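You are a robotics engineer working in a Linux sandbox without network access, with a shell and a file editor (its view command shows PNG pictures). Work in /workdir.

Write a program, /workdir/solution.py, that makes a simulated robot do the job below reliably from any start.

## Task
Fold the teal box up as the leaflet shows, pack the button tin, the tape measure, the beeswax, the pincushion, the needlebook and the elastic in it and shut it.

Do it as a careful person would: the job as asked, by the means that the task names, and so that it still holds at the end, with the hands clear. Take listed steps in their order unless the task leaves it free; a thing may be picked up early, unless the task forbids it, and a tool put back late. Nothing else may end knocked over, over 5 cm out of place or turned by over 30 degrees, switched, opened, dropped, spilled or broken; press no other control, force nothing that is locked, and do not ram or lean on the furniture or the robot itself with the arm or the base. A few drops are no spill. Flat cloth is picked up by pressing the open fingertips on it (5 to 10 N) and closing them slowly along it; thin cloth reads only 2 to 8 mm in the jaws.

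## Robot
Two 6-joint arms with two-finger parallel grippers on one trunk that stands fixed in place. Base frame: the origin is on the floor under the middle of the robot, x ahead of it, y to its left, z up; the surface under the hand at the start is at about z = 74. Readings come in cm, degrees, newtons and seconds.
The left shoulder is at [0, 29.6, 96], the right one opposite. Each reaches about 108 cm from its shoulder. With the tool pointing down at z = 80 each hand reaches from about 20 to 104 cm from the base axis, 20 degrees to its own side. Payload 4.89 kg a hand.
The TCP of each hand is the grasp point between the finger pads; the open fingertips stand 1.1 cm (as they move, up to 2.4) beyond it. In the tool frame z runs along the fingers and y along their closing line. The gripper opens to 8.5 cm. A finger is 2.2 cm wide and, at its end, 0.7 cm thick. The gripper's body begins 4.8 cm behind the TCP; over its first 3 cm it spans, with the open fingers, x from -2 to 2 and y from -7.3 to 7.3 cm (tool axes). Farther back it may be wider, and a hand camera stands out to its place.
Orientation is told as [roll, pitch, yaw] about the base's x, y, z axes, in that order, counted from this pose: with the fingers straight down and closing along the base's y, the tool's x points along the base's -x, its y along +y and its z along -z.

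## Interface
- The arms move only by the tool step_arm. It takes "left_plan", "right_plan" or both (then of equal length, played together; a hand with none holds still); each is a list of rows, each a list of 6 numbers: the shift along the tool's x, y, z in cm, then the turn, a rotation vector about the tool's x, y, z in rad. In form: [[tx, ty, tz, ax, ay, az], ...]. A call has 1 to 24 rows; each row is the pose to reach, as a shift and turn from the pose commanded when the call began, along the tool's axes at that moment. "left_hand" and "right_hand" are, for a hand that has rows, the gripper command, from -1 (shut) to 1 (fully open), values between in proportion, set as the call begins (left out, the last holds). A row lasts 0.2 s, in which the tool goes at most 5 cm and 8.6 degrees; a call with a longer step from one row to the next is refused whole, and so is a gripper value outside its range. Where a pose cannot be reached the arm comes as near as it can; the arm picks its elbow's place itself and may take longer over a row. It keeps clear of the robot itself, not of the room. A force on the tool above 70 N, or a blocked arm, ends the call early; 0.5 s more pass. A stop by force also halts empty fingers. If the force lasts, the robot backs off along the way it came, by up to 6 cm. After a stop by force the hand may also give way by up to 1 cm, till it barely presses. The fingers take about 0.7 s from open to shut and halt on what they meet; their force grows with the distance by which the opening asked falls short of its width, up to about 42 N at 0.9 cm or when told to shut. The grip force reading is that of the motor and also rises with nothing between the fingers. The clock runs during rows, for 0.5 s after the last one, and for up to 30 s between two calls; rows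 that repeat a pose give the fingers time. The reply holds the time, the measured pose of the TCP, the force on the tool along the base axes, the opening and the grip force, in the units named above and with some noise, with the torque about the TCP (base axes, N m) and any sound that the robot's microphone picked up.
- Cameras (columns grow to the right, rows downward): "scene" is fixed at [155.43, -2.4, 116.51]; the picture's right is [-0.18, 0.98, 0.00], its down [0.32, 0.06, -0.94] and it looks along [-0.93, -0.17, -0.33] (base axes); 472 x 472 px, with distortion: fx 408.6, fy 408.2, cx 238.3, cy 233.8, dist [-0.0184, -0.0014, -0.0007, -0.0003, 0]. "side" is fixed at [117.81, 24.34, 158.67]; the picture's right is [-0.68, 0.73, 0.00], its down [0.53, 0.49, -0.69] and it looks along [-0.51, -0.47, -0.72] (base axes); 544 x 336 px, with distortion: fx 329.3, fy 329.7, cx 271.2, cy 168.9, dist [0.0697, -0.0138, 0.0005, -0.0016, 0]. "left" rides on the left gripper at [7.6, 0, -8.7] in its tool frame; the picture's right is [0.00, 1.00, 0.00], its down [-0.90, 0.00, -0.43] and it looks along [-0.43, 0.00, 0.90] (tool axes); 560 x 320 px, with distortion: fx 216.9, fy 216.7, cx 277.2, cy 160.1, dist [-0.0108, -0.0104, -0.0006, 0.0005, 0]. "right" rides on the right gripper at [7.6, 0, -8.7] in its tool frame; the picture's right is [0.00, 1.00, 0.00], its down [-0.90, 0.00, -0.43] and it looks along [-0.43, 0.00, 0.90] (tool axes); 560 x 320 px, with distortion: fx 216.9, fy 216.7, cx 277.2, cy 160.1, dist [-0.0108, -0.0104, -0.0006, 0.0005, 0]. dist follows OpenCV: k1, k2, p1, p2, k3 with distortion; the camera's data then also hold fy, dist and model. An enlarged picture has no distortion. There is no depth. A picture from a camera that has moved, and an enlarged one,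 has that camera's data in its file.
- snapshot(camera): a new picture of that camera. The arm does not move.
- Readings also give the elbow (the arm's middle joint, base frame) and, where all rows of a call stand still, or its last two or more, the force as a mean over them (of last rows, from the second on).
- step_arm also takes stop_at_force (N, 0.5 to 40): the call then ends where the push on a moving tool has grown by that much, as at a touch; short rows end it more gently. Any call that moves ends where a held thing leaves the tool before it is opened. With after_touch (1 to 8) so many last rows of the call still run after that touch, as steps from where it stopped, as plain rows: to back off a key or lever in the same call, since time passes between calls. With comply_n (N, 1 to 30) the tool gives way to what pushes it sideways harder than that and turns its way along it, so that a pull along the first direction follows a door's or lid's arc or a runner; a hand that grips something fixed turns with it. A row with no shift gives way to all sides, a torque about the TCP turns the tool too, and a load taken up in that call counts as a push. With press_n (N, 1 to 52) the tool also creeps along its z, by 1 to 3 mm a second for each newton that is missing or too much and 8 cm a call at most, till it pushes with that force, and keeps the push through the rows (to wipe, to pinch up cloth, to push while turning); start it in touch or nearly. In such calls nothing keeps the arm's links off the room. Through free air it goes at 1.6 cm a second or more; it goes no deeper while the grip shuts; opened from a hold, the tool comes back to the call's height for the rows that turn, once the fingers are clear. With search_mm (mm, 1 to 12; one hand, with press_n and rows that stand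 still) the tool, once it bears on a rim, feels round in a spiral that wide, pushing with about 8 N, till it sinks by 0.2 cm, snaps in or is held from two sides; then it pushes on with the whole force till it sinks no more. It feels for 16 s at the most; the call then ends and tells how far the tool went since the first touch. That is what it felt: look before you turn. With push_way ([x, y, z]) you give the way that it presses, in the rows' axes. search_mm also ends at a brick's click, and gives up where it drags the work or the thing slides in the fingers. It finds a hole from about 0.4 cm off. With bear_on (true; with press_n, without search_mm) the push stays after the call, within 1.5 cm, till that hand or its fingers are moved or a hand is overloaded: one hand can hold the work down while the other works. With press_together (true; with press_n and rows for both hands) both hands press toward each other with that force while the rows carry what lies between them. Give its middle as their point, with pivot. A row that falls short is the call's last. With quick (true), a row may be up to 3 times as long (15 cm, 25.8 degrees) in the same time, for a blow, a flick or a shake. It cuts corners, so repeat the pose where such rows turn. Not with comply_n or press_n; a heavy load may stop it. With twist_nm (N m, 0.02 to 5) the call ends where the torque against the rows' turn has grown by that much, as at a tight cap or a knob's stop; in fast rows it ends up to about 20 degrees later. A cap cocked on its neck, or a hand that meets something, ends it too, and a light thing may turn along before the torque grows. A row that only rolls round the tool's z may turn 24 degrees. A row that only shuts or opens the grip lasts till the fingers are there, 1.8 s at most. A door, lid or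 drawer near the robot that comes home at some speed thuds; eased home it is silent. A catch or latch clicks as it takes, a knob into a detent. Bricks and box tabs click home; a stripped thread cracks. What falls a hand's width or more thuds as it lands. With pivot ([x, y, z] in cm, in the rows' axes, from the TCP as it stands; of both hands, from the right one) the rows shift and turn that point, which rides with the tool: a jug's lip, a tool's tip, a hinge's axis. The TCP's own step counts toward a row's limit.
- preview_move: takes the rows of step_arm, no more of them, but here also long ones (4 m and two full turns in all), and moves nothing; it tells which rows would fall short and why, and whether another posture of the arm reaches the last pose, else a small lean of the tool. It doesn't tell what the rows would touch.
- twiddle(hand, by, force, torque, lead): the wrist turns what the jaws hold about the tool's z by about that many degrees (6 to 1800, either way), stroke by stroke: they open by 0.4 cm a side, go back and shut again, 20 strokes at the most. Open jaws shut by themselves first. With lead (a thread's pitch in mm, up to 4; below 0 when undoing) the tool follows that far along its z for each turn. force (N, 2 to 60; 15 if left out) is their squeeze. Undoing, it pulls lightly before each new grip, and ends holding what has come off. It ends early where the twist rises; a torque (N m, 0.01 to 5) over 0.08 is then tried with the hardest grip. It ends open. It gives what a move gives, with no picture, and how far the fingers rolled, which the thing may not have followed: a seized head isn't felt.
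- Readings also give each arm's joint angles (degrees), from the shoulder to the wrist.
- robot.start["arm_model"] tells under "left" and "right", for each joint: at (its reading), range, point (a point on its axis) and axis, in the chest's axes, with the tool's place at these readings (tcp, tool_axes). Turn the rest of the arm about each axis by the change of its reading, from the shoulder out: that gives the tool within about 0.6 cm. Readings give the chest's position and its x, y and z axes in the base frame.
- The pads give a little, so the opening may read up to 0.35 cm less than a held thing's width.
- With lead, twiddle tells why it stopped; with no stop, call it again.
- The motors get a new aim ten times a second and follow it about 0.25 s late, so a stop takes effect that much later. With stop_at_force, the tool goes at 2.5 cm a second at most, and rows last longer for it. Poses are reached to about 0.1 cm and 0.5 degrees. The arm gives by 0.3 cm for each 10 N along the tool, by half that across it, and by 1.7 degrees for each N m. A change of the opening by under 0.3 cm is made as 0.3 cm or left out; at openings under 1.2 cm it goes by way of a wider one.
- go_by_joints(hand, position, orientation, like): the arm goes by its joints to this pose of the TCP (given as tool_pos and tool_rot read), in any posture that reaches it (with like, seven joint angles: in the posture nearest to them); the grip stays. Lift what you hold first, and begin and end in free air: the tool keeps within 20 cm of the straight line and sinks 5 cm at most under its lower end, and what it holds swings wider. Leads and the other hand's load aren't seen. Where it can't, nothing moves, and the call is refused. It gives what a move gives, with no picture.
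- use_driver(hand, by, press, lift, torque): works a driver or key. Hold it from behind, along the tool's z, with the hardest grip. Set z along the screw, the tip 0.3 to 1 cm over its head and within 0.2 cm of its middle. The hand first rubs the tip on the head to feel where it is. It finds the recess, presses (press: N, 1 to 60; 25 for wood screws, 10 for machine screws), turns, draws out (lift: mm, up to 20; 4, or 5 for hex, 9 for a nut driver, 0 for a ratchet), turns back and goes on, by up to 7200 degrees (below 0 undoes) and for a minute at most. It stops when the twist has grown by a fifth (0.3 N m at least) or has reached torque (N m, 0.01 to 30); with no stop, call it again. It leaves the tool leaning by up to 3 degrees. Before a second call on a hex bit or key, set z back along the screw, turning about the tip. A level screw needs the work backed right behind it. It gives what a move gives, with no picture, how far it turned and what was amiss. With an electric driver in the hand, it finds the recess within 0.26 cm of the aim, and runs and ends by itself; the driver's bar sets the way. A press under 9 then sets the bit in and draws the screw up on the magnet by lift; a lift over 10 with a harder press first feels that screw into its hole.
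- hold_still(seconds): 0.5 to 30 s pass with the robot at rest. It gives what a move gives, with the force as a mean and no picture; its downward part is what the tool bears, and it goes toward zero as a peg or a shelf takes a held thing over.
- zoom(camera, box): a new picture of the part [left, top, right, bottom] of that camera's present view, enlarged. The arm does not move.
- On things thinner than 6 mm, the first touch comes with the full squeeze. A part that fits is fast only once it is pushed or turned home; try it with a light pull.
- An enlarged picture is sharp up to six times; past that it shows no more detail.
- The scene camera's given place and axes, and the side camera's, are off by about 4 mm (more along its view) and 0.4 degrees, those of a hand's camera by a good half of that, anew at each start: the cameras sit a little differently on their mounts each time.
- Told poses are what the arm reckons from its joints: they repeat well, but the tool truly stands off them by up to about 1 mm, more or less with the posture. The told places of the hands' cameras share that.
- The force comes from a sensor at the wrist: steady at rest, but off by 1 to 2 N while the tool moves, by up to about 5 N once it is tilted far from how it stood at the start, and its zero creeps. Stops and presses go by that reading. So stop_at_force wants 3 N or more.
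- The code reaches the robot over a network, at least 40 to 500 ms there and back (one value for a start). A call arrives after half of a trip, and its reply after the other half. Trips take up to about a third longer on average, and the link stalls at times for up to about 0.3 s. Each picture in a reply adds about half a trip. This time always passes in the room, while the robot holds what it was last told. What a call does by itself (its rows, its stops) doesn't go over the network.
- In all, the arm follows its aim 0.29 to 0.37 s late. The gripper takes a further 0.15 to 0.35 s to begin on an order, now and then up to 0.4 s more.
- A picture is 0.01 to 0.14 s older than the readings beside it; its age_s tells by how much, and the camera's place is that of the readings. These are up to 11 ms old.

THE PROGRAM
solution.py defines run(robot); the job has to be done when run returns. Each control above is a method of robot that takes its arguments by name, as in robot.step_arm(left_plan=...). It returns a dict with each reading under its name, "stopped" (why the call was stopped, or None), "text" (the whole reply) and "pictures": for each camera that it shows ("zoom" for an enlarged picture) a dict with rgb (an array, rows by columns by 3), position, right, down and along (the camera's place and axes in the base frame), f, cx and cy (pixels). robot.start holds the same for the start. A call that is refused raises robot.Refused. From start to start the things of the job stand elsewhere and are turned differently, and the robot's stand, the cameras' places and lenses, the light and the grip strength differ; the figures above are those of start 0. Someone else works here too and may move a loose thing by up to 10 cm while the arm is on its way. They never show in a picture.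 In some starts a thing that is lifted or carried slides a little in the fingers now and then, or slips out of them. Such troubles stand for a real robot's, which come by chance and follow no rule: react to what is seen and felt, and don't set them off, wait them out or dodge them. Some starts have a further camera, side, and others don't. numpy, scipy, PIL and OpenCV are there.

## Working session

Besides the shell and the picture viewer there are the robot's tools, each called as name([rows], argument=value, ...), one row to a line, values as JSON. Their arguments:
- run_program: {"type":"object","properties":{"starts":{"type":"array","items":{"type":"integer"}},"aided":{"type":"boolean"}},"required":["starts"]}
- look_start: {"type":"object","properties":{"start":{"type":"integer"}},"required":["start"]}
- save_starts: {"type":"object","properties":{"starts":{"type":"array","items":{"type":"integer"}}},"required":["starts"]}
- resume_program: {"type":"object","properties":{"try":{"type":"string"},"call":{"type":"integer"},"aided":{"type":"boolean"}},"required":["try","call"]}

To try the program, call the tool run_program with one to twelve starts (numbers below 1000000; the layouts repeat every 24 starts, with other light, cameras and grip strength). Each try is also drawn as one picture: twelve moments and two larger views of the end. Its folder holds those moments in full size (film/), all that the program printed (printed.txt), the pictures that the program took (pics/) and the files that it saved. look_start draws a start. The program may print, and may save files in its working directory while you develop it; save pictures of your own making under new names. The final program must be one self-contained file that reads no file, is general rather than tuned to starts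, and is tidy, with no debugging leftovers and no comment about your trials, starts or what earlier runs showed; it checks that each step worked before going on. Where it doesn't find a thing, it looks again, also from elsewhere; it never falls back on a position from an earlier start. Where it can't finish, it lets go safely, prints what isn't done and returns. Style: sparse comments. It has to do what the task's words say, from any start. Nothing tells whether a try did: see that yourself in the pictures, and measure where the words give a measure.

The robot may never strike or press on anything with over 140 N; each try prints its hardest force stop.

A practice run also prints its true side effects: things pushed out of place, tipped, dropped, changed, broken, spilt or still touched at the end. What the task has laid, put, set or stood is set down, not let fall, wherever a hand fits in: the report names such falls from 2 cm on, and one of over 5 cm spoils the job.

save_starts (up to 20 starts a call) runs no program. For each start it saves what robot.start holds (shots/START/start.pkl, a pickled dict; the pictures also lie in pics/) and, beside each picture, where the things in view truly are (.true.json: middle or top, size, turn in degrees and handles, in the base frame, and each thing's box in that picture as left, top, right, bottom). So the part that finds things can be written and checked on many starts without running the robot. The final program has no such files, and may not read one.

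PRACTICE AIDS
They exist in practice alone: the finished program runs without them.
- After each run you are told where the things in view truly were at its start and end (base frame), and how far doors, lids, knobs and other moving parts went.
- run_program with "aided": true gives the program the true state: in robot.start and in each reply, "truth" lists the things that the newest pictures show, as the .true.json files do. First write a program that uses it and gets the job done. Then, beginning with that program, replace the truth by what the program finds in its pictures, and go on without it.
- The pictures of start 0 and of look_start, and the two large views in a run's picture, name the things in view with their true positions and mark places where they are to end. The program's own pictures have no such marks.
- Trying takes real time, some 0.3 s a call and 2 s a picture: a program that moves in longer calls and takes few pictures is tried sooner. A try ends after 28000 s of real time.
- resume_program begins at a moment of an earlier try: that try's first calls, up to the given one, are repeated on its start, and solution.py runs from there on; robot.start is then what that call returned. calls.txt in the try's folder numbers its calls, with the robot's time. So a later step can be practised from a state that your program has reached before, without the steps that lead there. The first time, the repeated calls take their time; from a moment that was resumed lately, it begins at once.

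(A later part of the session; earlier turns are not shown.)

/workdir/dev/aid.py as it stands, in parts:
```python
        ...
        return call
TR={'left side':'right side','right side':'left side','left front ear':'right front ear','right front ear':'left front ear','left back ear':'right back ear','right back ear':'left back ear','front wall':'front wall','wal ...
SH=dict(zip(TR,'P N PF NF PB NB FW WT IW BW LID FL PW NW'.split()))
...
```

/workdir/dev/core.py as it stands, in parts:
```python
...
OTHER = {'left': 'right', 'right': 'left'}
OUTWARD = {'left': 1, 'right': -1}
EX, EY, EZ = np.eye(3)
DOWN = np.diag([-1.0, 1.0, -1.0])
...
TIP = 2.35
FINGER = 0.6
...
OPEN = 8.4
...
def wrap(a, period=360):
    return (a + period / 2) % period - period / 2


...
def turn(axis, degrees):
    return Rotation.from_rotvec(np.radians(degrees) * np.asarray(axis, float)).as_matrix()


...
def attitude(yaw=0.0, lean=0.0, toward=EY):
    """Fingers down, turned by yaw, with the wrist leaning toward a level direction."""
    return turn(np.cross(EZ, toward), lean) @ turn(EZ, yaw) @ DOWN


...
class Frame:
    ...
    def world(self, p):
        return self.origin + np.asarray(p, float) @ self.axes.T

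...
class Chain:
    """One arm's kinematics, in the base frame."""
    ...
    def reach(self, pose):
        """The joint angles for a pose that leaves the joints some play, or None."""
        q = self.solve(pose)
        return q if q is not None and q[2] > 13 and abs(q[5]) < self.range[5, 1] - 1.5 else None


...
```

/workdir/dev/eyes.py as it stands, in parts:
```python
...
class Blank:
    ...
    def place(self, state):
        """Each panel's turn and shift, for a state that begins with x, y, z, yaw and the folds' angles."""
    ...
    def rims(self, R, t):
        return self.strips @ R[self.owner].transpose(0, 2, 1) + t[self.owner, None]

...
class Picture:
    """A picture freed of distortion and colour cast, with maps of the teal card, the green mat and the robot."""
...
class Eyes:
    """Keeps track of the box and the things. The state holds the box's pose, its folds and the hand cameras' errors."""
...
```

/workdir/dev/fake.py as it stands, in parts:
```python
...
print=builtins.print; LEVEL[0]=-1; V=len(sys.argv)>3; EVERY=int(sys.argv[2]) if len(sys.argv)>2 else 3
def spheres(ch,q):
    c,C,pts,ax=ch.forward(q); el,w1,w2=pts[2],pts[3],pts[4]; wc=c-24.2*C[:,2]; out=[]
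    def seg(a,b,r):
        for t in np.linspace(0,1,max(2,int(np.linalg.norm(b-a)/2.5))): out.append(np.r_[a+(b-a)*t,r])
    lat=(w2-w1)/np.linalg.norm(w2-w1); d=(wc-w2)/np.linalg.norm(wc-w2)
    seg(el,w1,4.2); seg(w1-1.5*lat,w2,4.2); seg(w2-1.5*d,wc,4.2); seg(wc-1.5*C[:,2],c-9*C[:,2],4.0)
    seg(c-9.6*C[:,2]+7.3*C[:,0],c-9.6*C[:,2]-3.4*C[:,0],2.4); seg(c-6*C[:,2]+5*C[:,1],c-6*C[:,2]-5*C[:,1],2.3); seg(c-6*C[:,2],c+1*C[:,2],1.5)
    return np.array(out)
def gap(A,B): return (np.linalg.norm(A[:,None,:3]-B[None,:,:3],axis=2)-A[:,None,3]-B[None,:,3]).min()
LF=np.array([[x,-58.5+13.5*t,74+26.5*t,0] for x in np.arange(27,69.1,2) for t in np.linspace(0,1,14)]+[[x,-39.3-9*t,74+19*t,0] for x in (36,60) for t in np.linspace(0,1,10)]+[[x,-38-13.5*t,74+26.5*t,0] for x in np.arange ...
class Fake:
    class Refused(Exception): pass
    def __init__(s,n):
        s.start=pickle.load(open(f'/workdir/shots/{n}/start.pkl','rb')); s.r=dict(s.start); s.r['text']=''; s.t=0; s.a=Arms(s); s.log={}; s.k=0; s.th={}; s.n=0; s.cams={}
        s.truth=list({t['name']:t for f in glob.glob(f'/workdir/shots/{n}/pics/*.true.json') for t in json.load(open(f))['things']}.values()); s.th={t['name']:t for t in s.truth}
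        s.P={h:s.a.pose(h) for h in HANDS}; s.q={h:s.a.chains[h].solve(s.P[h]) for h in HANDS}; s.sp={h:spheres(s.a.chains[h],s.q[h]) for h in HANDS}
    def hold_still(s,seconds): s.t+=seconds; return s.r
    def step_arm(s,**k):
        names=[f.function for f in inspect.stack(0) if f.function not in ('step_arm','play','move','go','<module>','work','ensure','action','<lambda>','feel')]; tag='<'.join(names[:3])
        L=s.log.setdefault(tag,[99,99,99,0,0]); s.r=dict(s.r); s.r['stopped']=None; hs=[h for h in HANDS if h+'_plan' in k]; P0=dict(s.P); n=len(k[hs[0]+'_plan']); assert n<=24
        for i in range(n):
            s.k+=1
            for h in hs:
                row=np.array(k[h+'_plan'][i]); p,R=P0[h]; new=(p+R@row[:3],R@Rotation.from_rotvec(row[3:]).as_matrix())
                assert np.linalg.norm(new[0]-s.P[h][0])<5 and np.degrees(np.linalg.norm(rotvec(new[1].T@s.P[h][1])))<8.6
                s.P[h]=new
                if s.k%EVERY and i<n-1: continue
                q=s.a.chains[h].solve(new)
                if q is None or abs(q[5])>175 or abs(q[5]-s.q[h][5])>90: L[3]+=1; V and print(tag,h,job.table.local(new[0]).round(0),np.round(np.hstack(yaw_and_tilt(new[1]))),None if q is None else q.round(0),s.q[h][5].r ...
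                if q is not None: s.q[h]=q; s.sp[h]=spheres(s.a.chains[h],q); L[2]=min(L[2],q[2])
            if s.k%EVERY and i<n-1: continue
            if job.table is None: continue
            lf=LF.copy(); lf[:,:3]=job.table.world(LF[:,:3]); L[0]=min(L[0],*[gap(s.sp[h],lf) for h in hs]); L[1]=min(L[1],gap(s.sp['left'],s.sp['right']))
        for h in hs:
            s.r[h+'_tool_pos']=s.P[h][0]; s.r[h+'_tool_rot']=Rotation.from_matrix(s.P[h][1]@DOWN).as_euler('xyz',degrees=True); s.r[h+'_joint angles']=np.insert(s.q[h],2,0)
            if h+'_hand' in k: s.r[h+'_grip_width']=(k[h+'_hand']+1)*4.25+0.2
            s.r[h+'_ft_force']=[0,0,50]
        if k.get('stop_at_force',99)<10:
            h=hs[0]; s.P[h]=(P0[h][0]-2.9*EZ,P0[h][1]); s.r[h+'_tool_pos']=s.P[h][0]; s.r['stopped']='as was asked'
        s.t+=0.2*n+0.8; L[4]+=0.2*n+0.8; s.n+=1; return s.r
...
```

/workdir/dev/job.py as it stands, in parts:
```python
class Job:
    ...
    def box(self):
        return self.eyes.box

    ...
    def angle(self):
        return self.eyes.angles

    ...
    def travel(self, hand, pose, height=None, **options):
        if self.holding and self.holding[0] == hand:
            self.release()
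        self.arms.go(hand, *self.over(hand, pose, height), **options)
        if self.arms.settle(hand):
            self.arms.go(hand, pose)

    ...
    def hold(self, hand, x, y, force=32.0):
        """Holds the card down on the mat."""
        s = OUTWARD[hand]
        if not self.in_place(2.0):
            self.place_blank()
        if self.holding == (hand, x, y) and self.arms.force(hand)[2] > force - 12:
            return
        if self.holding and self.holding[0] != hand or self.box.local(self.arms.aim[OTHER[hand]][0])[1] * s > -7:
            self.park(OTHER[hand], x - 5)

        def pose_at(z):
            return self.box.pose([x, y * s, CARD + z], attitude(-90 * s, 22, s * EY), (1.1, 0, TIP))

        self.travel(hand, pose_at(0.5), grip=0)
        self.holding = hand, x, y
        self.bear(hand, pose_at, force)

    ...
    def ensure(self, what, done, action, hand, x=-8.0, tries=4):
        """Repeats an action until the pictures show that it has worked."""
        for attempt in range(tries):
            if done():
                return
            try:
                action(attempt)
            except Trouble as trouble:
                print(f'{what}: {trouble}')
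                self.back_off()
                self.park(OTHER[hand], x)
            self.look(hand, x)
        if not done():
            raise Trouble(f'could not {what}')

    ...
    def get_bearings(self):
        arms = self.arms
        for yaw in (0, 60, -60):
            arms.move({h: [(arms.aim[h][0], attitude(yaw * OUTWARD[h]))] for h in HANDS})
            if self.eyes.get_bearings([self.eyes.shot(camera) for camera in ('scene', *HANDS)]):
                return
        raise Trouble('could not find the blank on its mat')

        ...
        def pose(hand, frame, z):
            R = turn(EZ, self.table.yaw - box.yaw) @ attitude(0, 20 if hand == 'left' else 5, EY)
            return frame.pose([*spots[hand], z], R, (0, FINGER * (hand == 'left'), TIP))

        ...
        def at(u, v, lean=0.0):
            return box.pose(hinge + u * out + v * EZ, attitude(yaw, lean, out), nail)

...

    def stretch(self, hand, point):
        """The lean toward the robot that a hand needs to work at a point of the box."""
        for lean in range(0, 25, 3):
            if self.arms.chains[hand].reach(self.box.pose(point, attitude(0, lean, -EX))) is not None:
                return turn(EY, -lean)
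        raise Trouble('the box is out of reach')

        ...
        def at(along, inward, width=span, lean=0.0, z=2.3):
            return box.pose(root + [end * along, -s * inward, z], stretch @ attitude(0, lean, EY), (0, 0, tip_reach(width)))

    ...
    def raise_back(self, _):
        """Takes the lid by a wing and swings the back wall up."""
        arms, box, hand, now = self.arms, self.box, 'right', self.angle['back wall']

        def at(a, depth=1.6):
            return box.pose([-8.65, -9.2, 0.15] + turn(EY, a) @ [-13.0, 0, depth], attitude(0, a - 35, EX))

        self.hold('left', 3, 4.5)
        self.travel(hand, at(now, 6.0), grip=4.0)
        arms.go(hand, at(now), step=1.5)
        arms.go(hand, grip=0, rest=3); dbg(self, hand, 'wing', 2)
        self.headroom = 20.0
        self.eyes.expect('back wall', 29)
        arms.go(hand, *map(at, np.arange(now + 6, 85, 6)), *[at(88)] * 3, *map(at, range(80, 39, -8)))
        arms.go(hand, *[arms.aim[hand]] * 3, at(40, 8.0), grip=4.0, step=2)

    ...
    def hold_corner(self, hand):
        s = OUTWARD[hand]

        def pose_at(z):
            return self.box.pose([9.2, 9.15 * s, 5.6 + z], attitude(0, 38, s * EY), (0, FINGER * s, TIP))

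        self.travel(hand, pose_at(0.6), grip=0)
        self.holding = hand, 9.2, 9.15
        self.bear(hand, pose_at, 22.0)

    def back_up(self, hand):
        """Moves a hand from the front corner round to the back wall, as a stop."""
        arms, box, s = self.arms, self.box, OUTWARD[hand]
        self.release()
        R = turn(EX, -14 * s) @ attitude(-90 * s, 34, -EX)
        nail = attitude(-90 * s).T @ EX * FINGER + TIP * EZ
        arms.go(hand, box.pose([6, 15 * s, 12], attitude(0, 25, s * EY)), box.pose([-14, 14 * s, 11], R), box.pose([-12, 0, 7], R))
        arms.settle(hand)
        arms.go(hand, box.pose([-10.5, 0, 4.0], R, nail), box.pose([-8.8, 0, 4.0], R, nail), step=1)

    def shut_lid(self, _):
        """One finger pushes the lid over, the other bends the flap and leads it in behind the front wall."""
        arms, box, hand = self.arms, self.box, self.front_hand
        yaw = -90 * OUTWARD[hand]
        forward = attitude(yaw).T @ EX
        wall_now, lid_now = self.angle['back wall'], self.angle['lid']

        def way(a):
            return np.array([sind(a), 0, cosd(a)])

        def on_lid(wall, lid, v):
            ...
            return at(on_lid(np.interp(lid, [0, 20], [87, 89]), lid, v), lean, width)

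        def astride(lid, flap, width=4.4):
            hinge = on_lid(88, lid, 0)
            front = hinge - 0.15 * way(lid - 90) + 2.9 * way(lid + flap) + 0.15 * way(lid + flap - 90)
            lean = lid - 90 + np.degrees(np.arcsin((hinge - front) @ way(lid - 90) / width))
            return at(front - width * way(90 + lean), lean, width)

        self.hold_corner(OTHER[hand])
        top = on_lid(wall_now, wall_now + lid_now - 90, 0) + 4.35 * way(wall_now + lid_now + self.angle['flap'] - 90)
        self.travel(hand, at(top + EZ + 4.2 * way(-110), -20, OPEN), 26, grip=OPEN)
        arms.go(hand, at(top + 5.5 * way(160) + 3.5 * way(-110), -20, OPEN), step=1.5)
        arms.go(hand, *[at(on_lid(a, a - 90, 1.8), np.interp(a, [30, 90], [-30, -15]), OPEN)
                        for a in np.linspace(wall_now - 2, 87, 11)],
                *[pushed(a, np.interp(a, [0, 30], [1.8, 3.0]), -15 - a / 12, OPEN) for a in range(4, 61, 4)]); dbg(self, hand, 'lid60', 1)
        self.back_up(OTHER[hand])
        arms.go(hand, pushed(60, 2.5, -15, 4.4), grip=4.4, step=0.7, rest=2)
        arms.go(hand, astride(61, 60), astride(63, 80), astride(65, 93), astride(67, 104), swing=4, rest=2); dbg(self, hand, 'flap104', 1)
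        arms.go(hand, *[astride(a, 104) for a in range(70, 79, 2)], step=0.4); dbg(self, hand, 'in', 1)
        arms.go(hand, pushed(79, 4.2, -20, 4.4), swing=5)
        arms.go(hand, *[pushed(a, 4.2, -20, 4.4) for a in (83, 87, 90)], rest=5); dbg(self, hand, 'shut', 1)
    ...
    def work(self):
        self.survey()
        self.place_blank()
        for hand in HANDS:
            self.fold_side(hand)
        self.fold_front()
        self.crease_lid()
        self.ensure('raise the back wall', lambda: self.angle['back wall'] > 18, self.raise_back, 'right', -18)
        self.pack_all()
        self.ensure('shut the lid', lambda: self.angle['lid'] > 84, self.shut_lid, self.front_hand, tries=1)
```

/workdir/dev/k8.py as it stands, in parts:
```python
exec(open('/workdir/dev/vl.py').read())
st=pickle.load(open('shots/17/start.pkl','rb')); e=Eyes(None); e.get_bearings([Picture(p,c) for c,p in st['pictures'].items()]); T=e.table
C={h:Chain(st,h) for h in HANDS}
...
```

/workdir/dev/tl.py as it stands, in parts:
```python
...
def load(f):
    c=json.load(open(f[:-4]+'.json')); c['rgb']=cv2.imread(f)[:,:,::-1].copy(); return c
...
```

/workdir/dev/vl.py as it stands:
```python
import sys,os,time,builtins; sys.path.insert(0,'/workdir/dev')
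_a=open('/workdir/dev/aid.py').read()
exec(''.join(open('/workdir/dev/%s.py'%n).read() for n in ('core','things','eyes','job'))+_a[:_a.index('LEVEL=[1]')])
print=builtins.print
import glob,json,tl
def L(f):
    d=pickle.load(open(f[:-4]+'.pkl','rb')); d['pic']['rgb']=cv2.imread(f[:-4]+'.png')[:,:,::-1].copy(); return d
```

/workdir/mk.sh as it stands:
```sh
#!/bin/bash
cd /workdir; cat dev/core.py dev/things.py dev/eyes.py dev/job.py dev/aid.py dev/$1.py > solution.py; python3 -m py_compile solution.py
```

```bash
cd /workdir && python3 - <<'P'
s=open('dev/job.py').read()
def rep(a,b,n=1):
    global s
    assert s.count(a)>=1,a
    s=s.replace(a,b)
rep('''    def stretch(self, hand, point):
        """The lean toward the robot that a hand needs to work at a point of the box."""
        for lean in range(0, 25, 3):
            if self.arms.chains[hand].reach(self.box.pose(point, attitude(0, lean, -EX))) is not None:
''','''    def stretch(self, hand, point, R=DOWN):
        """The further lean toward the robot that a hand needs to work at a point of the box."""
        for lean in range(0, 25, 3):
            if self.arms.chains[hand].reach(self.box.pose(point, turn(EY, -lean) @ R)) is not None:
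''')
rep('''        s = OUTWARD[hand]

        def pose_at(z):
            return self.box.pose([9.2, 9.15 * s, 5.6 + z], attitude(0, 38, s * EY), (0, FINGER * s, TIP))
''','''        s = OUTWARD[hand]
        R = attitude(0, 38, s * EY)
        R = self.stretch(hand, [10.5, 9.15 * s, self.headroom], R) @ R

        def pose_at(z):
            return self.box.pose([9.2, 9.15 * s, 5.6 + z], R, (0, FINGER * s, TIP))
''')
rep("self.box, 'right', self.angle['back wall']","self.box, self.front_hand, self.angle['back wall']")
rep("box.pose([-8.65, -9.2, 0.15] +","box.pose([-8.65, 9.2 * OUTWARD[hand], 0.15] +")
rep("self.hold('left', 3, 4.5)","self.hold(OTHER[hand], 3, 4.5)")
rep("self.raise_back, 'right', -18)","self.raise_back, self.front_hand, -18)")
open('dev/job.py','w').write(s)
P
python3 dev/fake.py 17 3 v 2>&1 | cut -c1-150 | awk '!s[$1 $2]++ || /leaflet/' | grep -v '^[a-z ]*\[' | head -60; for s in $(seq 0 23); do echo -n "$s: "; ONLY=1 python3 dev/fake.py $s 2 | grep -v ^time | sed 's/  */ /g' | tr '\n' ';'; echo; done | grep -v ': $'
```

```text
time 560 calls 209
travel<hover<park                             leaflet 9.3 arms 2.5 elbow 24 unreachable 0
travel<lift_edge<fold_panel                   leaflet 5.1 arms 2.7 elbow 55 unreachable 0
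fold_panel<wall<fold_side                     leaflet 5.3 arms 3.8 elbow 55 unreachable 0
tuck_front<roll<fold_front                    leaflet 28.3 arms 2.1 elbow 95 unreachable 0
lift_off<tuck_front<roll                      leaflet 30.4 arms 3.6 elbow 99 unreachable 0
fold_panel<crease_lid                         leaflet 8.0 arms 3.4 elbow 99 unreachable 0
lift_edge<fold_panel<flap                     leaflet 32.0 arms 2.9 elbow 99 unreachable 0
fold_panel<flap<crease_lid                    leaflet 32.0 arms 2.1 elbow 99 unreachable 0
travel<hold_corner<shut_lid                   leaflet -2.3 arms 0.4 elbow 39 unreachable 0
hold_corner<shut_lid                          leaflet -2.4 arms 5.9 elbow 41 unreachable 0
shut_lid                                      leaflet 10.5 arms 3.4 elbow 99 unreachable 0
lift_off<release<back_up                      leaflet -1.1 arms 4.1 elbow 39 unreachable 0
lift_off<shut_lid                             leaflet 32.4 arms 3.7 elbow 99 unreachable 0
```

```bash
cd /workdir && cp dev/job.py /tmp/job_bak.py && sed -i "s/arms, box, hand = self.arms, self.box, self.front_hand$/arms, box, hand = self.arms, self.box, 'right'/" dev/job.py && diff dev/job.py /tmp/job_bak.py; python3 dev/fake.py 17 1 v 2>&1 | cut -c1-150 | grep -i 'shut\|corner\|back_up' | head -40
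```

```text
604c604
<         arms, box, hand = self.arms, self.box, 'right'
---
>         arms, box, hand = self.arms, self.box, self.front_hand
shut_lid right [42. -9. 14.] [135.   3.  -0.  -0.] None -88.0
shut_lid right [42. -9. 14.] [135.   7.  -0.  -0.] None -88.0
shut_lid right [42. -9. 14.] [135.  10.  -0.  -0.] None -88.0
shut_lid right [42. -9. 14.] [135.  13.  -0.  -0.] None -88.0
shut_lid right [42. -9. 13.] [135.  16.  -0.  -0.] None -88.0
shut_lid right [42. -9. 12.] [135.  19.  -0.  -0.] None -88.0
shut_lid right [42. -9. 12.] [135.  20.  -0.   0.] None -88.0
shut_lid right [42. -9. 12.] [135.  20.  -0.  -0.] None -88.0
shut_lid right [42. -9. 12.] [135.  20.  -0.  -0.] None -88.0
shut_lid right [42. -9. 11.] [135.  21.  -0.  -0.] None -88.0
shut_lid right [42. -9. 11.] [135.  22.  -0.   0.] None -88.0
shut_lid right [42. -9. 11.] [135.  23.  -0.  -0.] None -88.0
shut_lid right [42. -9. 11.] [135.  24.  -0.  -0.] None -88.0
shut_lid right [42. -9. 10.] [135.  25.  -0.  -0.] None -88.0
shut_lid right [42. -9. 10.] [135.  26.  -0.  -0.] None -88.0
shut_lid right [42. -9. 10.] [135.  27.  -0.  -0.] None -88.0
shut_lid right [42. -9. 10.] [135.  28.  -0.  -0.] None -88.0
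shut_lid right [42. -9.  9.] [135.  29.  -0.  -0.] None -88.0
shut_lid right [42. -9.  9.] [135.  30.  -0.   0.] None -88.0
shut_lid right [43. -9.  9.] [135.  31.  -0.  -0.] None -88.0
shut_lid right [42. -9.  9.] [135.  26.  -0.  -0.] None -88.0
shut_lid right [42. -9.  9.] [135.  22.  -0.  -0.] None -88.0
shut_lid right [42. -9.  9.] [135.  17.  -0.  -0.] None -88.0
shut_lid right [42. -9. 10.] [135.  12.  -0.  -0.] None -88.0
shut_lid right [42. -9. 10.] [135.   8.  -0.  -0.] None -88.0
shut_lid                                      leaflet 19.4 arms 2.2 elbow 18 unreachable 25
lift_off<shut_lid                             leaflet 19.5 arms 3.1 elbow 58 unreachable 0
```

```bash
cd /workdir && cp /tmp/job_bak.py dev/job.py && cat > dev/k9.py <<'E'
exec(open('/workdir/dev/vl.py').read())
f=open('dev/fake.py').read(); exec(f[f.index('def spheres'):f.index('class Fake')])
st=pickle.load(open('shots/17/start.pkl','rb')); e=Eyes(None); e.get_bearings([Picture(p,c) for c,p in st['pictures'].items()]); T=e.table
TT={t['name']:t for g in glob.glob('shots/17/pics/*.true.json') for t in json.load(open(g))['things']}; yaw=wrap(TT['elastic']['yaw']-177); T=Frame(Frame(np.r_[TT['elastic']['centre'][:2],74.07],yaw).world([20.8-93,1.7+13,0]),yaw)
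C=Chain(st,'right'); lf=LF.copy(); lf[:,:3]=T.world(LF[:,:3]); box=Frame(T.world([36.6,-8.9,0]),T.yaw); B=e.blank
P=[]
for lid in range(30,66,5):
    s=np.zeros(18); s[4+B.folds.index('back wall')]=88; s[4+B.folds.index('lid')]=lid+2; s[4+B.folds.index('flap')]=50
    for w in ('left wing','right wing'): s[4+B.folds.index(w)]=90
    r=B.rims(*B.place(s)); P.append(r[[list(B.panels)[o] in ('lid','flap','left wing','right wing') for o in B.owner]].mean(1))
P=np.vstack(P); P=box.world(P)
def hand_gap(p,R):
    l=(P-p)@R; z=l[:,2]; hx=np.interp(z,[-30,-8,-7.8,-4.8,0,2.35],[4,4,2,2,1.1,1.1]); hy=np.interp(z,[-30,-8,-5,-2,0,2.35],[4,4.5,5.5,3,1.2,.6])
    d=np.maximum(np.maximum(abs(l[:,0])-hx,abs(l[:,1])-hy),z-2.35); return d.min()
for yaw,off in ((0,(0,-FINGER,TIP)),(90,(1.1,0,TIP))):
  for a in (10,16,22,28,38):
    o=[]
    for b in (-6,0,6,12,18):
        p,R=box.pose([9.2,-9.15,5.6],turn(EY,-b)@attitude(yaw,a,-EY),off); q=C.reach((p,R)); q2=C.reach((p+6*EZ,R))
        o.append('     X    ' if q is None else '%4.1f/%4.1f%s'%(gap(spheres(C,q),lf),hand_gap(p,R),' ' if q2 is not None else '!'))
    print(yaw,a,*o)
E
python3 dev/k9.py
```

```text
0 10      X          X      8.2/-1.9   7.8/-2.0   7.5/-2.4 
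0 16      X          X      6.0/-1.9   5.5/-1.8   5.1/-2.0 
0 22      X          X      3.6/-1.5   3.1/-1.7   2.8/-1.9 
0 28      X          X      1.3/-0.8   0.8/-1.0   0.7/-1.2 
0 38      X          X     -2.4/ 0.5  -2.7/ 0.2  -1.9/-0.2 
90 10      X          X      8.7/-1.9   8.3/-2.2   7.9/-2.6 
90 16      X          X      6.4/-1.4   5.9/-1.5   5.6/-1.9 
90 22      X          X      4.1/-0.7   3.5/-0.7   3.2/-1.1 
90 28      X          X      1.8/-0.0   1.2/-0.3   1.0/-0.2 
90 38      X          X     -1.9/ 0.6  -2.4/ 0.6  -1.9/ 0.2 
```

```bash
cd /workdir && python3 - <<'P'
s=open('dev/job.py').read()
def rep(a,b,n=1):
    global s
    assert s.count(a)>=1,a
    s=s.replace(a,b)
rep("R = attitude(0, 38, s * EY)\n","R = attitude(-90 * s, 20, s * EY)\n")
rep("[10.5, 9.15 * s, self.headroom]","[10.0, 9.6 * s, self.headroom]")
rep("self.box.pose([9.2, 9.15 * s, 5.6 + z], R, (0, FINGER * s, TIP))","self.box.pose([8.4, 9.65 * s, 5.6 + z], R, (-0.5, 0, TIP))")
rep("self.holding = hand, 9.2, 9.15","self.holding = hand, 8.4, 9.65")
rep("box.pose([6, 15 * s, 12], attitude(0, 25, s * EY))","box.pose([5, 15 * s, 12], attitude(-90 * s, 12, s * EY))")
open('dev/job.py','w').write(s)
P
for s in 17 0 8; do python3 dev/fake.py $s 1 v 2>&1 | cut -c1-150 | grep -i 'shut\|corner\|back_up\|TROUB' | head -20; done
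```

```text
travel<hold_corner<shut_lid                   leaflet 3.4 arms 0.2 elbow 32 unreachable 0
hold_corner<shut_lid                          leaflet 3.1 arms 4.5 elbow 42 unreachable 0
shut_lid                                      leaflet 10.5 arms 3.4 elbow 99 unreachable 0
lift_off<release<back_up                      leaflet 3.7 arms 3.8 elbow 40 unreachable 0
lift_off<shut_lid                             leaflet 32.0 arms 3.5 elbow 99 unreachable 0
shut_lid                                      leaflet 17.3 arms 3.4 elbow 56 unreachable 0
lift_off<shut_lid                             leaflet 17.4 arms 3.5 elbow 99 unreachable 0
travel<hold_corner<shut_lid                   leaflet 41.3 arms 3.6 elbow 75 unreachable 0
shut_lid                                      leaflet 17.7 arms 3.4 elbow 56 unreachable 0
lift_off<shut_lid                             leaflet 17.8 arms 3.5 elbow 99 unreachable 0
```

```bash
cd /workdir && python3 - <<'P'
s=open('dev/job.py').read()
def rep(a,b,n=1):
    global s
    assert s.count(a)>=1,a
    s=s.replace(a,b)
rep("""        self.hold_corner(OTHER[hand])
        top =""","""        top =""")
rep("""        self.travel(hand, at(top + EZ + 4.2 * way(-110), -20, OPEN), 26, grip=OPEN)
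""","""        self.travel(hand, at(top + EZ + 4.2 * way(-110), -20, OPEN), 26, grip=OPEN)
        self.hold_corner(OTHER[hand])
""")
rep("""        self.ensure('shut the lid', lambda: self.angle['lid'] > 84, self.shut_lid, self.front_hand, tries=1)
""","""        self.ensure('shut the lid', lambda: self.angle['back wall'] + self.angle['lid'] > 174, self.shut_lid, self.front_hand, tries=1)
""")
open('dev/job.py','w').write(s)
P
for s in 17 0 8; do python3 dev/fake.py $s 1 v 2>&1 | cut -c1-150 | grep -i 'shut\|corner\|back_up\|TROUB' | head -20; done; ./mk.sh x5
```

```text
travel<hold_corner<shut_lid                   leaflet 3.4 arms 11.8 elbow 32 unreachable 0
hold_corner<shut_lid                          leaflet 3.1 arms 15.9 elbow 42 unreachable 0
shut_lid                                      leaflet 10.5 arms 3.4 elbow 99 unreachable 0
lift_off<release<back_up                      leaflet 3.7 arms 3.8 elbow 40 unreachable 0
lift_off<shut_lid                             leaflet 32.0 arms 3.5 elbow 99 unreachable 0
shut_lid                                      leaflet 17.3 arms 3.4 elbow 56 unreachable 0
lift_off<shut_lid                             leaflet 17.4 arms 3.5 elbow 99 unreachable 0
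shut_lid                                      leaflet 17.7 arms 3.4 elbow 56 unreachable 0
lift_off<shut_lid                             leaflet 17.8 arms 3.5 elbow 99 unreachable 0
```

run_program(starts=[17,1,3,7,10,13], aided=true)

```text
start 17: the program ran to its end; ended at 405 s after 178 calls; force stops 0; side effects: none; picture: runs/048_start17/film.png
truly, at the start (base frame, cm): teal box middle [60.7, 26.5, 74.3], turned 103.0 degrees; button tin middle [101.1, 43.2, 75.9], turned -135.0 degrees; teal box inside top [60.5, 26.5, 74.4], turned 103.0 degrees; tape measure middle [88.4, 43.2, 75.8], turned -135.0 degrees; beeswax middle [88.4, 55.9, 75.8], turned -135.0 degrees; pincushion middle [94.7, 36.8, 75.9], turned -135.0 degrees; needlebook middle [94.8, 49.5, 75.8], turned -131.0 degrees; elastic middle [82.0, 49.5, 75.8], turned -138.0 degrees; teal box left lid wing middle [41.4, 10.4, 74.3], turned to 0.0 degrees (shut 90.0, open 0.0); teal box left back ear middle [52.6, 12.0, 74.3], turned to 0.0 degrees (shut 90.0, open 0.0); teal box right side middle [57.9, 38.5, 74.3], turned to 0.0 degrees (shut 90.0, open 0.0); teal box right back ear middle [46.9, 35.9, 74.3], turned to 0.0 degrees (shut 90.0, open 0.0); teal box lid middle [39.2, 21.5, 74.3], turned to -0.0 degrees (shut 90.0, open 0.0); teal box back wall middle [49.7, 23.9, 74.3], turned to -0.0 degrees (shut 90.0, open 0.0); teal box right front ear middle [68.8, 41.1, 74.3], turned to -0.0 degrees (shut 90.0, open 0.0); teal box left side middle [63.5, 14.6, 74.3], turned to -0.0 degrees (shut 90.0, open 0.0)
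truly, at the end (base frame, cm): teal box middle [51.1, 29.6, 74.3], turned 138.0 degrees; button tin middle [101.1, 43.2, 75.9], turned -135.0 degrees; teal box inside top [51.0, 29.5, 74.4], turned 138.0 degrees; tape measure middle [88.4, 43.2, 75.8], turned -135.0 degrees; beeswax middle [88.4, 55.9, 75.8], turned -135.0 degrees; pincushion middle [94.7, 36.8, 75.9], turned -135.0 degrees; needlebook middle [94.8, 49.5, 75.8], turned -131.0 degrees; elastic middle [82.0, 49.5, 75.8], turned -138.0 degrees; teal box left back ear middle [52.0, 14.1, 76.9], turned to -25.3 degrees (shut 90.0, open 0.0); teal box right back ear middle [40.4, 27.9, 77.0], turned to 88.8 degrees (shut 90.0, open 0.0); teal box right side middle [43.8, 36.1, 76.9], turned to 87.8 degrees (shut 90.0, open 0.0); teal box left side middle [58.4, 23.1, 76.9], turned to 87.0 degrees (shut 90.0, open 0.0); teal box back wall middle [43.6, 21.1, 74.3], turned to -0.0 degrees (shut 90.0, open 0.0); teal box right front ear middle [51.5, 40.4, 77.0], turned to 89.5 degrees (shut 90.0, open 0.0); teal box left lid wing middle [44.6, 5.3, 74.3], turned to 0.1 degrees (shut 90.0, open 0.0); teal box right lid wing middle [27.7, 20.3, 74.3], turned to -0.0 degrees (shut 90.0, open 0.0)
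truly, parts that move: teal box left lid wing turns from 90 (shut) to 0 (open) degrees: 0 at the start, 0 to 0.1 on the way, 0.1 at the end; teal box left back ear turns from 90 (shut) to 0 (open) degrees: 0 at the start, -54.6 to 0.1 on the way, -25.3 at the end; teal box right side turns from 90 (shut) to 0 (open) degrees: 0 at the start, -1.1 to 153.7 on the way, 87.8 at the end; teal box right back ear turns from 90 (shut) to 0 (open) degrees: 0 at the start, -54.5 to 166.7 on the way, 88.8 at the end; teal box lid turns from 90 (shut) to 0 (open) degrees: -0 at the start, -0 to -0 on the way, 0 at the end; teal box back wall turns from 90 (shut) to 0 (open) degrees: -0 at the start, -0 to 1.5 on the way, -0 at the end; teal box right front ear turns from 90 (shut) to 0 (open) degrees: -0 at the start, -54.5 to 166.6 on the way, 89.5 at the end; teal box left side turns from 90 (shut) to 0 (open) degrees: -0 at the start, -0 to 153.8 on the way, 87 at the end
TROUBLE could not turn in the right ears

start 1: the program ran to its end; ended at 790 s after 318 calls; force stops 0; side effects: none; picture: runs/048_start1/film.png
truly, at the start (base frame, cm): teal box middle [59.8, -15.9, 74.3], turned 123.0 degrees; button tin middle [107.0, -31.0, 75.9], turned -180.0 degrees; teal box inside top [59.6, -16.0, 74.5], turned 123.0 degrees; tape measure middle [98.0, -22.0, 75.8], turned -180.0 degrees; beeswax middle [107.0, -13.0, 75.8], turned -180.0 degrees; pincushion middle [98.0, -31.0, 75.9], turned -180.0 degrees; needlebook middle [107.0, -22.0, 75.8], turned -176.0 degrees; elastic middle [98.0, -13.0, 75.8], turned 177.0 degrees; helicopter leaflet middle [53.0, -48.9, 87.3], turned 0.0 degrees; teal box left back ear middle [57.1, -32.3, 74.4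], turned to 0.0 degrees (shut 90.0, open 0.0); teal box left lid wing middle [47.1, -37.6, 74.4], turned to 0.1 degrees (shut 90.0, open 0.0); teal box back wall middle [50.3, -22.1, 74.4], turned to 0.1 degrees (shut 90.0, open 0.0); teal box right front ear middle [62.5, 0.6, 74.3], turned to 0.0 degrees (shut 90.0, open 0.0); teal box lid middle [41.3, -28.0, 74.4], turned to 0.0 degrees (shut 90.0, open 0.0); teal box left side middle [66.5, -26.2, 74.4], turned to -0.0 degrees (shut 90.0, open 0.0); teal box right side middle [53.1, -5.6, 74.3], turned to 0.0 degrees (shut 90.0, open 0.0)
truly, at the end (base frame, cm): teal box middle [62.3, -7.0, 74.3], turned 93.0 degrees; button tin middle [66.3, -13.4, 75.4], turned 168.0 degrees; teal box inside top [62.1, -7.0, 74.4], turned 93.0 degrees; tape measure middle [61.5, -7.9, 75.3], turned -155.0 degrees; beeswax middle [66.1, -1.0, 75.3], turned -140.0 degrees; pincushion middle [66.6, -7.0, 75.4], turned -124.0 degrees; needlebook middle [58.8, -12.4, 76.1], turned 54.0 degrees; elastic middle [57.9, -3.6, 75.3], turned -178.0 degrees; teal box left back ear middle [54.3, -14.0, 76.9], turned to 89.5 degrees (shut 90.0, open 0.0); teal box lid middle [61.6, -7.0, 79.4], turned to 93.8 degrees (shut 90.0, open 0.0); teal box left lid wing middle [62.3, -16.2, 77.3], turned to 89.5 degrees (shut 90.0, open 0.0); teal box back wall middle [53.6, -7.4, 76.9], turned to 87.7 degrees (shut 90.0, open 0.0); teal box left side middle [62.8, -16.6, 76.9], turned to 91.2 degrees (shut 90.0, open 0.0); teal box right back ear middle [53.7, -0.7, 76.9], turned to 89.5 degrees (shut 90.0, open 0.0); teal box wall top middle [70.7, -6.6, 79.5], turned to 94.0 degrees (shut 90.0, open 0.0); teal box left front ear middle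 [71.0, -13.2, 76.9], turned to 89.6 degrees (shut 90.0, open 0.0)
truly, parts that move: teal box left back ear turns from 90 (shut) to 0 (open) degrees: 0 at the start, -61.5 to 168.6 on the way, 89.5 at the end; teal box left lid wing turns from 90 (shut) to 0 (open) degrees: 0.1 at the start, 0.1 to 168.4 on the way, 89.5 at the end; teal box back wall turns from 90 (shut) to 0 (open) degrees: 0.1 at the start, -0.1 to 90.5 on the way, 87.7 at the end; teal box right front ear turns from 90 (shut) to 0 (open) degrees: 0 at the start, -51 to 169.2 on the way, 89.6 at the end; teal box lid turns from 90 (shut) to 0 (open) degrees: 0 at the start, -1.8 to 93.8 on the way, 93.8 at the end; teal box left side turns from 90 (shut) to 0 (open) degrees: -0 at the start, -0 to 155.8 on the way, 91.2 at the end; teal box right side turns from 90 (shut) to 0 (open) degrees: 0 at the start, -1.2 to 152.7 on the way, 91 at the end; teal box right back ear turns from 90 (shut) to 0 (open) degrees: 0 at the start, -51 to 168.4 on the way, 89.5 at the end
END

start 3: the program ran to its end; ended at 632 s after 278 calls; force stops 0; side effects: none; picture: runs/048_start3/film.png
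truly, at the start (base frame, cm): teal box middle [58.4, -15.7, 74.3], turned 116.0 degrees; button tin middle [102.0, -31.0, 75.9], turned 180.0 degrees; teal box inside top [58.2, -15.7, 74.4], turned 116.0 degrees; tape measure middle [93.0, -22.0, 75.8], turned 180.0 degrees; beeswax middle [102.0, -13.0, 75.8], turned 180.0 degrees; pincushion middle [93.0, -31.0, 75.9], turned 180.0 degrees; needlebook middle [102.0, -22.1, 75.8], turned -176.0 degrees; elastic middle [93.0, -13.0, 75.8], turned 177.0 degrees; helicopter leaflet middle [48.0, -48.9, 87.3], turned 0.0 degrees; teal box left lid wing middle [43.2, -35.7, 74.4], turned to 0.1 degrees (shut 90.0, open 0.0); teal box left back ear middle [53.7, -31.7, 74.3], turned to 0.0 degrees (shut 90.0, open 0.0); teal box lid middle [38.5, -25.4, 74.4], turned to 0.2 degrees (shut 90.0, open 0.0); teal box lid flap middle [29.3, -30.0, 74.5], turned to -0.0 degrees (shut 90.0, open 0.0); teal box back wall middle [48.2, -20.7, 74.3], turned to 0.3 degrees (shut 90.0, open 0.0); teal box left side middle [63.8, -26.7, 74.3], turned to -0.0 degrees (shut 90.0, open 0.0); teal box right side middle [52.9, -4.6, 74.3], turned to 0.0 degrees (shut 90.0, open 0.0)
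truly, at the end (base frame, cm): teal box middle [59.6, -6.8, 74.3], turned 92.0 degrees; button tin middle [63.4, -12.6, 75.4], turned -172.0 degrees; teal box inside top [59.4, -6.8, 74.4], turned 92.0 degrees; tape measure middle [58.9, -7.2, 75.3], turned 179.0 degrees; beeswax middle [98.3, -17.3, 75.8], turned 179.0 degrees; pincushion middle [93.0, -31.0, 75.9], turned 180.0 degrees; needlebook middle [102.0, -22.1, 75.8], turned -176.0 degrees; elastic middle [93.0, -13.0, 75.8], turned 177.0 degrees; notions board middle [97.5, -22.0, 74.5], turned 180.0 degrees; teal box right lid wing middle [39.2, 1.5, 82.3], turned to 96.9 degrees (shut 90.0, open 0.0); teal box left front ear middle [68.1, -13.3, 77.0], turned to 89.6 degrees (shut 90.0, open 0.0); teal box wall top middle [67.9, -6.5, 79.6], turned to 89.5 degrees (shut 90.0, open 0.0); teal box front wall middle [68.3, -6.5, 76.9], turned to 89.5 degrees (shut 90.0, open 0.0); teal box inner wall middle [67.6, -6.5, 77.0], turned to 89.7 degrees (shut 90.0, open 0.0); teal box right front ear middle [67.7, 0.2, 77.0], turned to 89.6 degrees (shut 90.0, open 0.0); teal box right back ear middle [51.1, -0.3, 77.0], turned to 90.1 degrees (shut 90.0, open 0.0)
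truly, parts that move: teal box left lid wing turns from 90 (shut) to 0 (open) degrees: 0.1 at the start, 0.1 to 163.9 on the way, 90.3 at the end; teal box left back ear turns from 90 (shut) to 0 (open) degrees: 0 at the start, -53.4 to 167.2 on the way, 91.6 at the end; teal box lid turns from 90 (shut) to 0 (open) degrees: 0.2 at the start, -0.7 to 1.6 on the way, -0.7 at the end; teal box lid flap turns from 90 (shut) to 0 (open) degrees: -0 at the start, -0 to 97 on the way, 48.6 at the end; teal box back wall turns from 90 (shut) to 0 (open) degrees: 0.3 at the start, -0.1 to 26.8 on the way, 26.8 at the end; teal box left side turns from 90 (shut) to 0 (open) degrees: -0 at the start, -0 to 153.4 on the way, 89.2 at the end; teal box right side turns from 90 (shut) to 0 (open) degrees: 0 at the start, -0.3 to 151.6 on the way, 89.2 at the end; teal box right front ear turns from 90 (shut) to 0 (open) degrees: -0 at the start, -46.9 to 170.1 on the way, 89.6 at the end
TROUBLE could not pack the beeswax

start 7: the program ran to its end; ended at 839 s after 378 calls; force stops 0; side effects: none; picture: runs/048_start7/film.png
truly, at the start (base frame, cm): teal box middle [62.5, -12.2, 74.3], turned 126.0 degrees; button tin middle [102.0, -31.0, 75.9], turned -180.0 degrees; teal box inside top [62.4, -12.3, 74.4], turned 126.0 degrees; tape measure middle [93.0, -22.0, 75.8], turned -180.0 degrees; beeswax middle [102.0, -13.0, 75.8], turned -180.0 degrees; pincushion middle [93.0, -31.0, 75.9], turned -180.0 degrees; needlebook middle [102.0, -22.0, 75.8], turned -176.0 degrees; elastic middle [93.0, -13.0, 75.8], turned 177.0 degrees; helicopter leaflet middle [48.0, -48.9, 87.3], turned 0.0 degrees; box leaflet middle [92.9, -47.8, 87.3],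 turned -177.0 degrees; teal box left back ear middle [60.6, -28.8, 74.3], turned to 0.0 degrees (shut 90.0, open 0.0); teal box left lid wing middle [50.9, -34.5, 74.4], turned to 0.0 degrees (shut 90.0, open 0.0); lower rotor middle [62.5, -62.3, 74.7], turned 0.0 degrees; teal box left side middle [69.7, -22.2, 74.3], turned to -0.0 degrees (shut 90.0, open 0.0); teal box right front ear middle [64.4, 4.4, 74.3], turned to 0.0 degrees (shut 90.0, open 0.0); teal box right side middle [55.3, -2.2, 74.3], turned to 0.0 degrees (shut 90.0, open 0.0)
truly, at the end (base frame, cm): teal box middle [60.4, -6.4, 74.3], turned 92.0 degrees; button tin middle [64.5, -12.4, 75.4], turned -172.0 degrees; teal box inside top [60.3, -6.4, 74.4], turned 92.0 degrees; tape measure middle [59.5, -6.9, 75.3], turned 173.0 degrees; beeswax middle [64.4, -0.1, 75.3], turned -141.0 degrees; pincushion middle [64.9, -6.1, 75.4], turned -105.0 degrees; needlebook middle [57.0, -11.7, 75.3], turned 55.0 degrees; elastic middle [56.3, -2.8, 75.3], turned -178.0 degrees; teal box left back ear middle [52.3, -13.4, 76.9], turned to 89.5 degrees (shut 90.0, open 0.0); teal box lid middle [59.7, -6.4, 79.4], turned to 93.4 degrees (shut 90.0, open 0.0); teal box left lid wing middle [60.4, -15.6, 77.3], turned to 90.3 degrees (shut 90.0, open 0.0); teal box back wall middle [51.7, -6.7, 76.9], turned to 87.7 degrees (shut 90.0, open 0.0); teal box left side middle [60.8, -16.0, 76.9], turned to 91.1 degrees (shut 90.0, open 0.0); teal box right back ear middle [51.9, 0.0, 76.9], turned to 89.5 degrees (shut 90.0, open 0.0); teal box wall top middle [68.8, -6.1, 79.6], turned to 92.1 degrees (shut 90.0, open 0.0); teal box left front ear middle [69.0, -12.8, 76.9], turned to 89.6 degrees (shut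 90.0, open 0.0)
truly, parts that move: teal box left back ear turns from 90 (shut) to 0 (open) degrees: 0 at the start, -72.7 to 168.9 on the way, 89.5 at the end; teal box left lid wing turns from 90 (shut) to 0 (open) degrees: 0 at the start, 0 to 170.6 on the way, 90.3 at the end; teal box left side turns from 90 (shut) to 0 (open) degrees: -0 at the start, -0 to 159.2 on the way, 91.1 at the end; teal box right front ear turns from 90 (shut) to 0 (open) degrees: 0 at the start, -44.1 to 172 on the way, 89.6 at the end; teal box right side turns from 90 (shut) to 0 (open) degrees: 0 at the start, -1.3 to 150.9 on the way, 89.3 at the end; teal box right back ear turns from 90 (shut) to 0 (open) degrees: 0 at the start, -44 to 169.6 on the way, 89.5 at the end; teal box front wall turns from 90 (shut) to 0 (open) degrees: -0 at the start, -0 to 89.8 on the way, 89.5 at the end; teal box back wall turns from 90 (shut) to 0 (open) degrees: 0.4 at the start, -0.1 to 90.5 on the way, 87.7 at the end
END

start 10: the program ran to its end; ended at 803 s after 359 calls; force stops 0; side effects: none; picture: runs/048_start10/film.png
truly, at the start (base frame, cm): teal box middle [63.1, -15.2, 74.3], turned 66.0 degrees; button tin middle [102.0, -31.0, 75.9], turned 180.0 degrees; teal box inside top [63.0, -15.1, 74.4], turned 66.0 degrees; tape measure middle [93.0, -22.0, 75.8], turned 180.0 degrees; beeswax middle [102.0, -13.0, 75.8], turned 180.0 degrees; pincushion middle [93.0, -31.0, 75.9], turned 180.0 degrees; needlebook middle [102.0, -22.1, 75.8], turned -176.0 degrees; elastic middle [93.0, -13.0, 75.8], turned 177.0 degrees; helicopter leaflet middle [48.0, -48.9, 87.3], turned 0.0 degrees; lower rotor middle [62.5, -62.3, 74.7], turned 0.0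 degrees; teal box right lid wing middle [47.1, 4.1, 74.3], turned to 0.0 degrees (shut 90.0, open 0.0); teal box right back ear middle [57.8, 0.6, 74.3], turned to 0.0 degrees (shut 90.0, open 0.0); helicopter frame middle [56.5, -68.5, 75.8], turned 0.0 degrees; teal box left front ear middle [68.5, -31.0, 74.3], turned to -0.0 degrees (shut 90.0, open 0.0); box leaflet middle [91.0, -47.1, 87.3], turned 180.0 degrees; teal box right side middle [68.1, -3.9, 74.3], turned to 0.0 degrees (shut 90.0, open 0.0)
truly, at the end (base frame, cm): teal box middle [59.7, -4.4, 74.3], turned 95.0 degrees; button tin middle [63.6, -10.9, 75.4], turned -179.0 degrees; teal box inside top [59.5, -4.4, 74.4], turned 95.0 degrees; tape measure middle [58.9, -5.5, 75.3], turned 179.0 degrees; beeswax middle [63.2, 1.9, 75.3], turned -138.0 degrees; pincushion middle [64.0, -4.4, 75.4], turned -102.0 degrees; needlebook middle [55.9, -10.0, 75.3], turned 57.0 degrees; elastic middle [55.2, -1.3, 75.3], turned -177.0 degrees; teal box lid flap middle [50.2, -5.2, 96.0], turned to -51.3 degrees (shut 90.0, open 0.0); teal box left lid wing middle [52.5, -14.3, 86.2], turned to 89.1 degrees (shut 90.0, open 0.0); teal box right lid wing middle [50.9, 3.9, 86.2], turned to 95.5 degrees (shut 90.0, open 0.0); teal box lid middle [49.6, -5.3, 86.3], turned to 52.9 degrees (shut 90.0, open 0.0); teal box right back ear middle [50.7, 1.6, 76.9], turned to 88.2 degrees (shut 90.0, open 0.0); teal box right side middle [58.9, 5.2, 76.9], turned to 89.4 degrees (shut 90.0, open 0.0); teal box left back ear middle [52.0, -11.8, 76.9], turned to 89.4 degrees (shut 90.0, open 0.0); teal box left side middle [60.6, -14.0, 76.9], turned to 90.8 degrees (shut 90.0, open 0.0)
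truly, parts that move: teal box right lid wing turns from 90 (shut) to 0 (open) degrees: 0 at the start, -2.9 to 167.1 on the way, 95.5 at the end; teal box right back ear turns from 90 (shut) to 0 (open) degrees: 0 at the start, -42.1 to 169.2 on the way, 88.2 at the end; teal box left front ear turns from 90 (shut) to 0 (open) degrees: -0 at the start, -70.5 to 171 on the way, 89.6 at the end; teal box right side turns from 90 (shut) to 0 (open) degrees: 0 at the start, -1.1 to 150.4 on the way, 89.4 at the end; teal box back wall turns from 90 (shut) to 0 (open) degrees: -0 at the start, -0.1 to 90.5 on the way, 54.9 at the end; teal box lid turns from 90 (shut) to 0 (open) degrees: -0 at the start, -0.8 to 93.1 on the way, 52.9 at the end; teal box lid flap turns from 90 (shut) to 0 (open) degrees: 0 at the start, -106.3 to 97 on the way, -51.3 at the end; teal box front wall turns from 90 (shut) to 0 (open) degrees: -0 at the start, -0 to 90.6 on the way, 89.5 at the end
TROUBLE could not shut the lid

start 13: the program ran to its end; ended at 818 s after 325 calls; force stops 0; side effects: none; picture: runs/048_start13/film.png
truly, at the start (base frame, cm): teal box middle [62.0, -23.0, 74.3], turned 97.0 degrees; button tin middle [102.0, -31.0, 75.9], turned -180.0 degrees; teal box inside top [61.8, -23.0, 74.5], turned 97.0 degrees; tape measure middle [93.0, -22.0, 75.8], turned -180.0 degrees; beeswax middle [102.0, -13.0, 75.8], turned -180.0 degrees; pincushion middle [93.0, -31.0, 75.9], turned -180.0 degrees; needlebook middle [102.0, -22.0, 75.8], turned -176.0 degrees; elastic middle [93.0, -13.0, 75.8], turned 177.0 degrees; helicopter leaflet middle [48.0, -48.9, 87.3], turned 0.0 degrees; teal box left back ear middle [52.4, -36.7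, 74.4], turned to -0.2 degrees (shut 90.0, open 0.0); teal box left side middle [63.6, -35.2, 74.4], turned to -0.0 degrees (shut 90.0, open 0.0); teal box left lid wing middle [41.2, -37.1, 74.4], turned to 0.2 degrees (shut 90.0, open 0.0); lower rotor middle [62.5, -62.3, 74.7], turned 0.0 degrees; teal box back wall middle [50.8, -24.5, 74.4], turned to 0.1 degrees (shut 90.0, open 0.0); teal box lid middle [40.0, -25.9, 74.4], turned to 0.0 degrees (shut 90.0, open 0.0); teal box left front ear middle [74.7, -33.8, 74.4], turned to -0.0 degrees (shut 90.0, open 0.0)
truly, at the end (base frame, cm): teal box middle [60.1, -7.0, 74.3], turned 91.0 degrees; button tin middle [63.9, -12.9, 75.4], turned 178.0 degrees; teal box inside top [60.0, -7.0, 74.4], turned 91.0 degrees; tape measure middle [59.4, -7.4, 75.3], turned 177.0 degrees; beeswax middle [64.1, -0.7, 75.3], turned -142.0 degrees; pincushion middle [64.3, -6.6, 75.4], turned -130.0 degrees; needlebook middle [56.6, -11.9, 75.3], turned 54.0 degrees; elastic middle [55.9, -3.2, 75.3], turned 179.0 degrees; teal box left back ear middle [51.9, -13.8, 76.9], turned to 89.5 degrees (shut 90.0, open 0.0); teal box lid middle [59.4, -7.0, 79.3], turned to 93.9 degrees (shut 90.0, open 0.0); teal box left lid wing middle [59.8, -16.2, 77.3], turned to 90.0 degrees (shut 90.0, open 0.0); teal box back wall middle [51.4, -7.1, 76.9], turned to 87.7 degrees (shut 90.0, open 0.0); teal box left side middle [60.2, -16.6, 76.9], turned to 90.4 degrees (shut 90.0, open 0.0); teal box right back ear middle [51.7, -0.4, 76.9], turned to 89.5 degrees (shut 90.0, open 0.0); teal box wall top middle [68.5, -6.9, 79.5], turned to 94.3 degrees (shut 90.0, open 0.0); teal box left front ear middle [68.5, -13.6, 76.9], turned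 to 89.6 degrees (shut 90.0, open 0.0)
truly, parts that move: teal box left back ear turns from 90 (shut) to 0 (open) degrees: -0.2 at the start, -68.2 to 167.9 on the way, 89.5 at the end; teal box left side turns from 90 (shut) to 0 (open) degrees: -0 at the start, -0 to 157.9 on the way, 90.4 at the end; teal box left lid wing turns from 90 (shut) to 0 (open) degrees: 0.2 at the start, 0.2 to 172 on the way, 90 at the end; teal box back wall turns from 90 (shut) to 0 (open) degrees: 0.1 at the start, -0.1 to 90.5 on the way, 87.7 at the end; teal box lid turns from 90 (shut) to 0 (open) degrees: 0 at the start, -1.6 to 93.9 on the way, 93.9 at the end; teal box left front ear turns from 90 (shut) to 0 (open) degrees: -0 at the start, -68.3 to 168.1 on the way, 89.6 at the end; teal box right side turns from 90 (shut) to 0 (open) degrees: 0.1 at the start, -1.6 to 151 on the way, 90.9 at the end; teal box right back ear turns from 90 (shut) to 0 (open) degrees: -0 at the start, -44.8 to 172 on the way, 89.5 at the end
END
```

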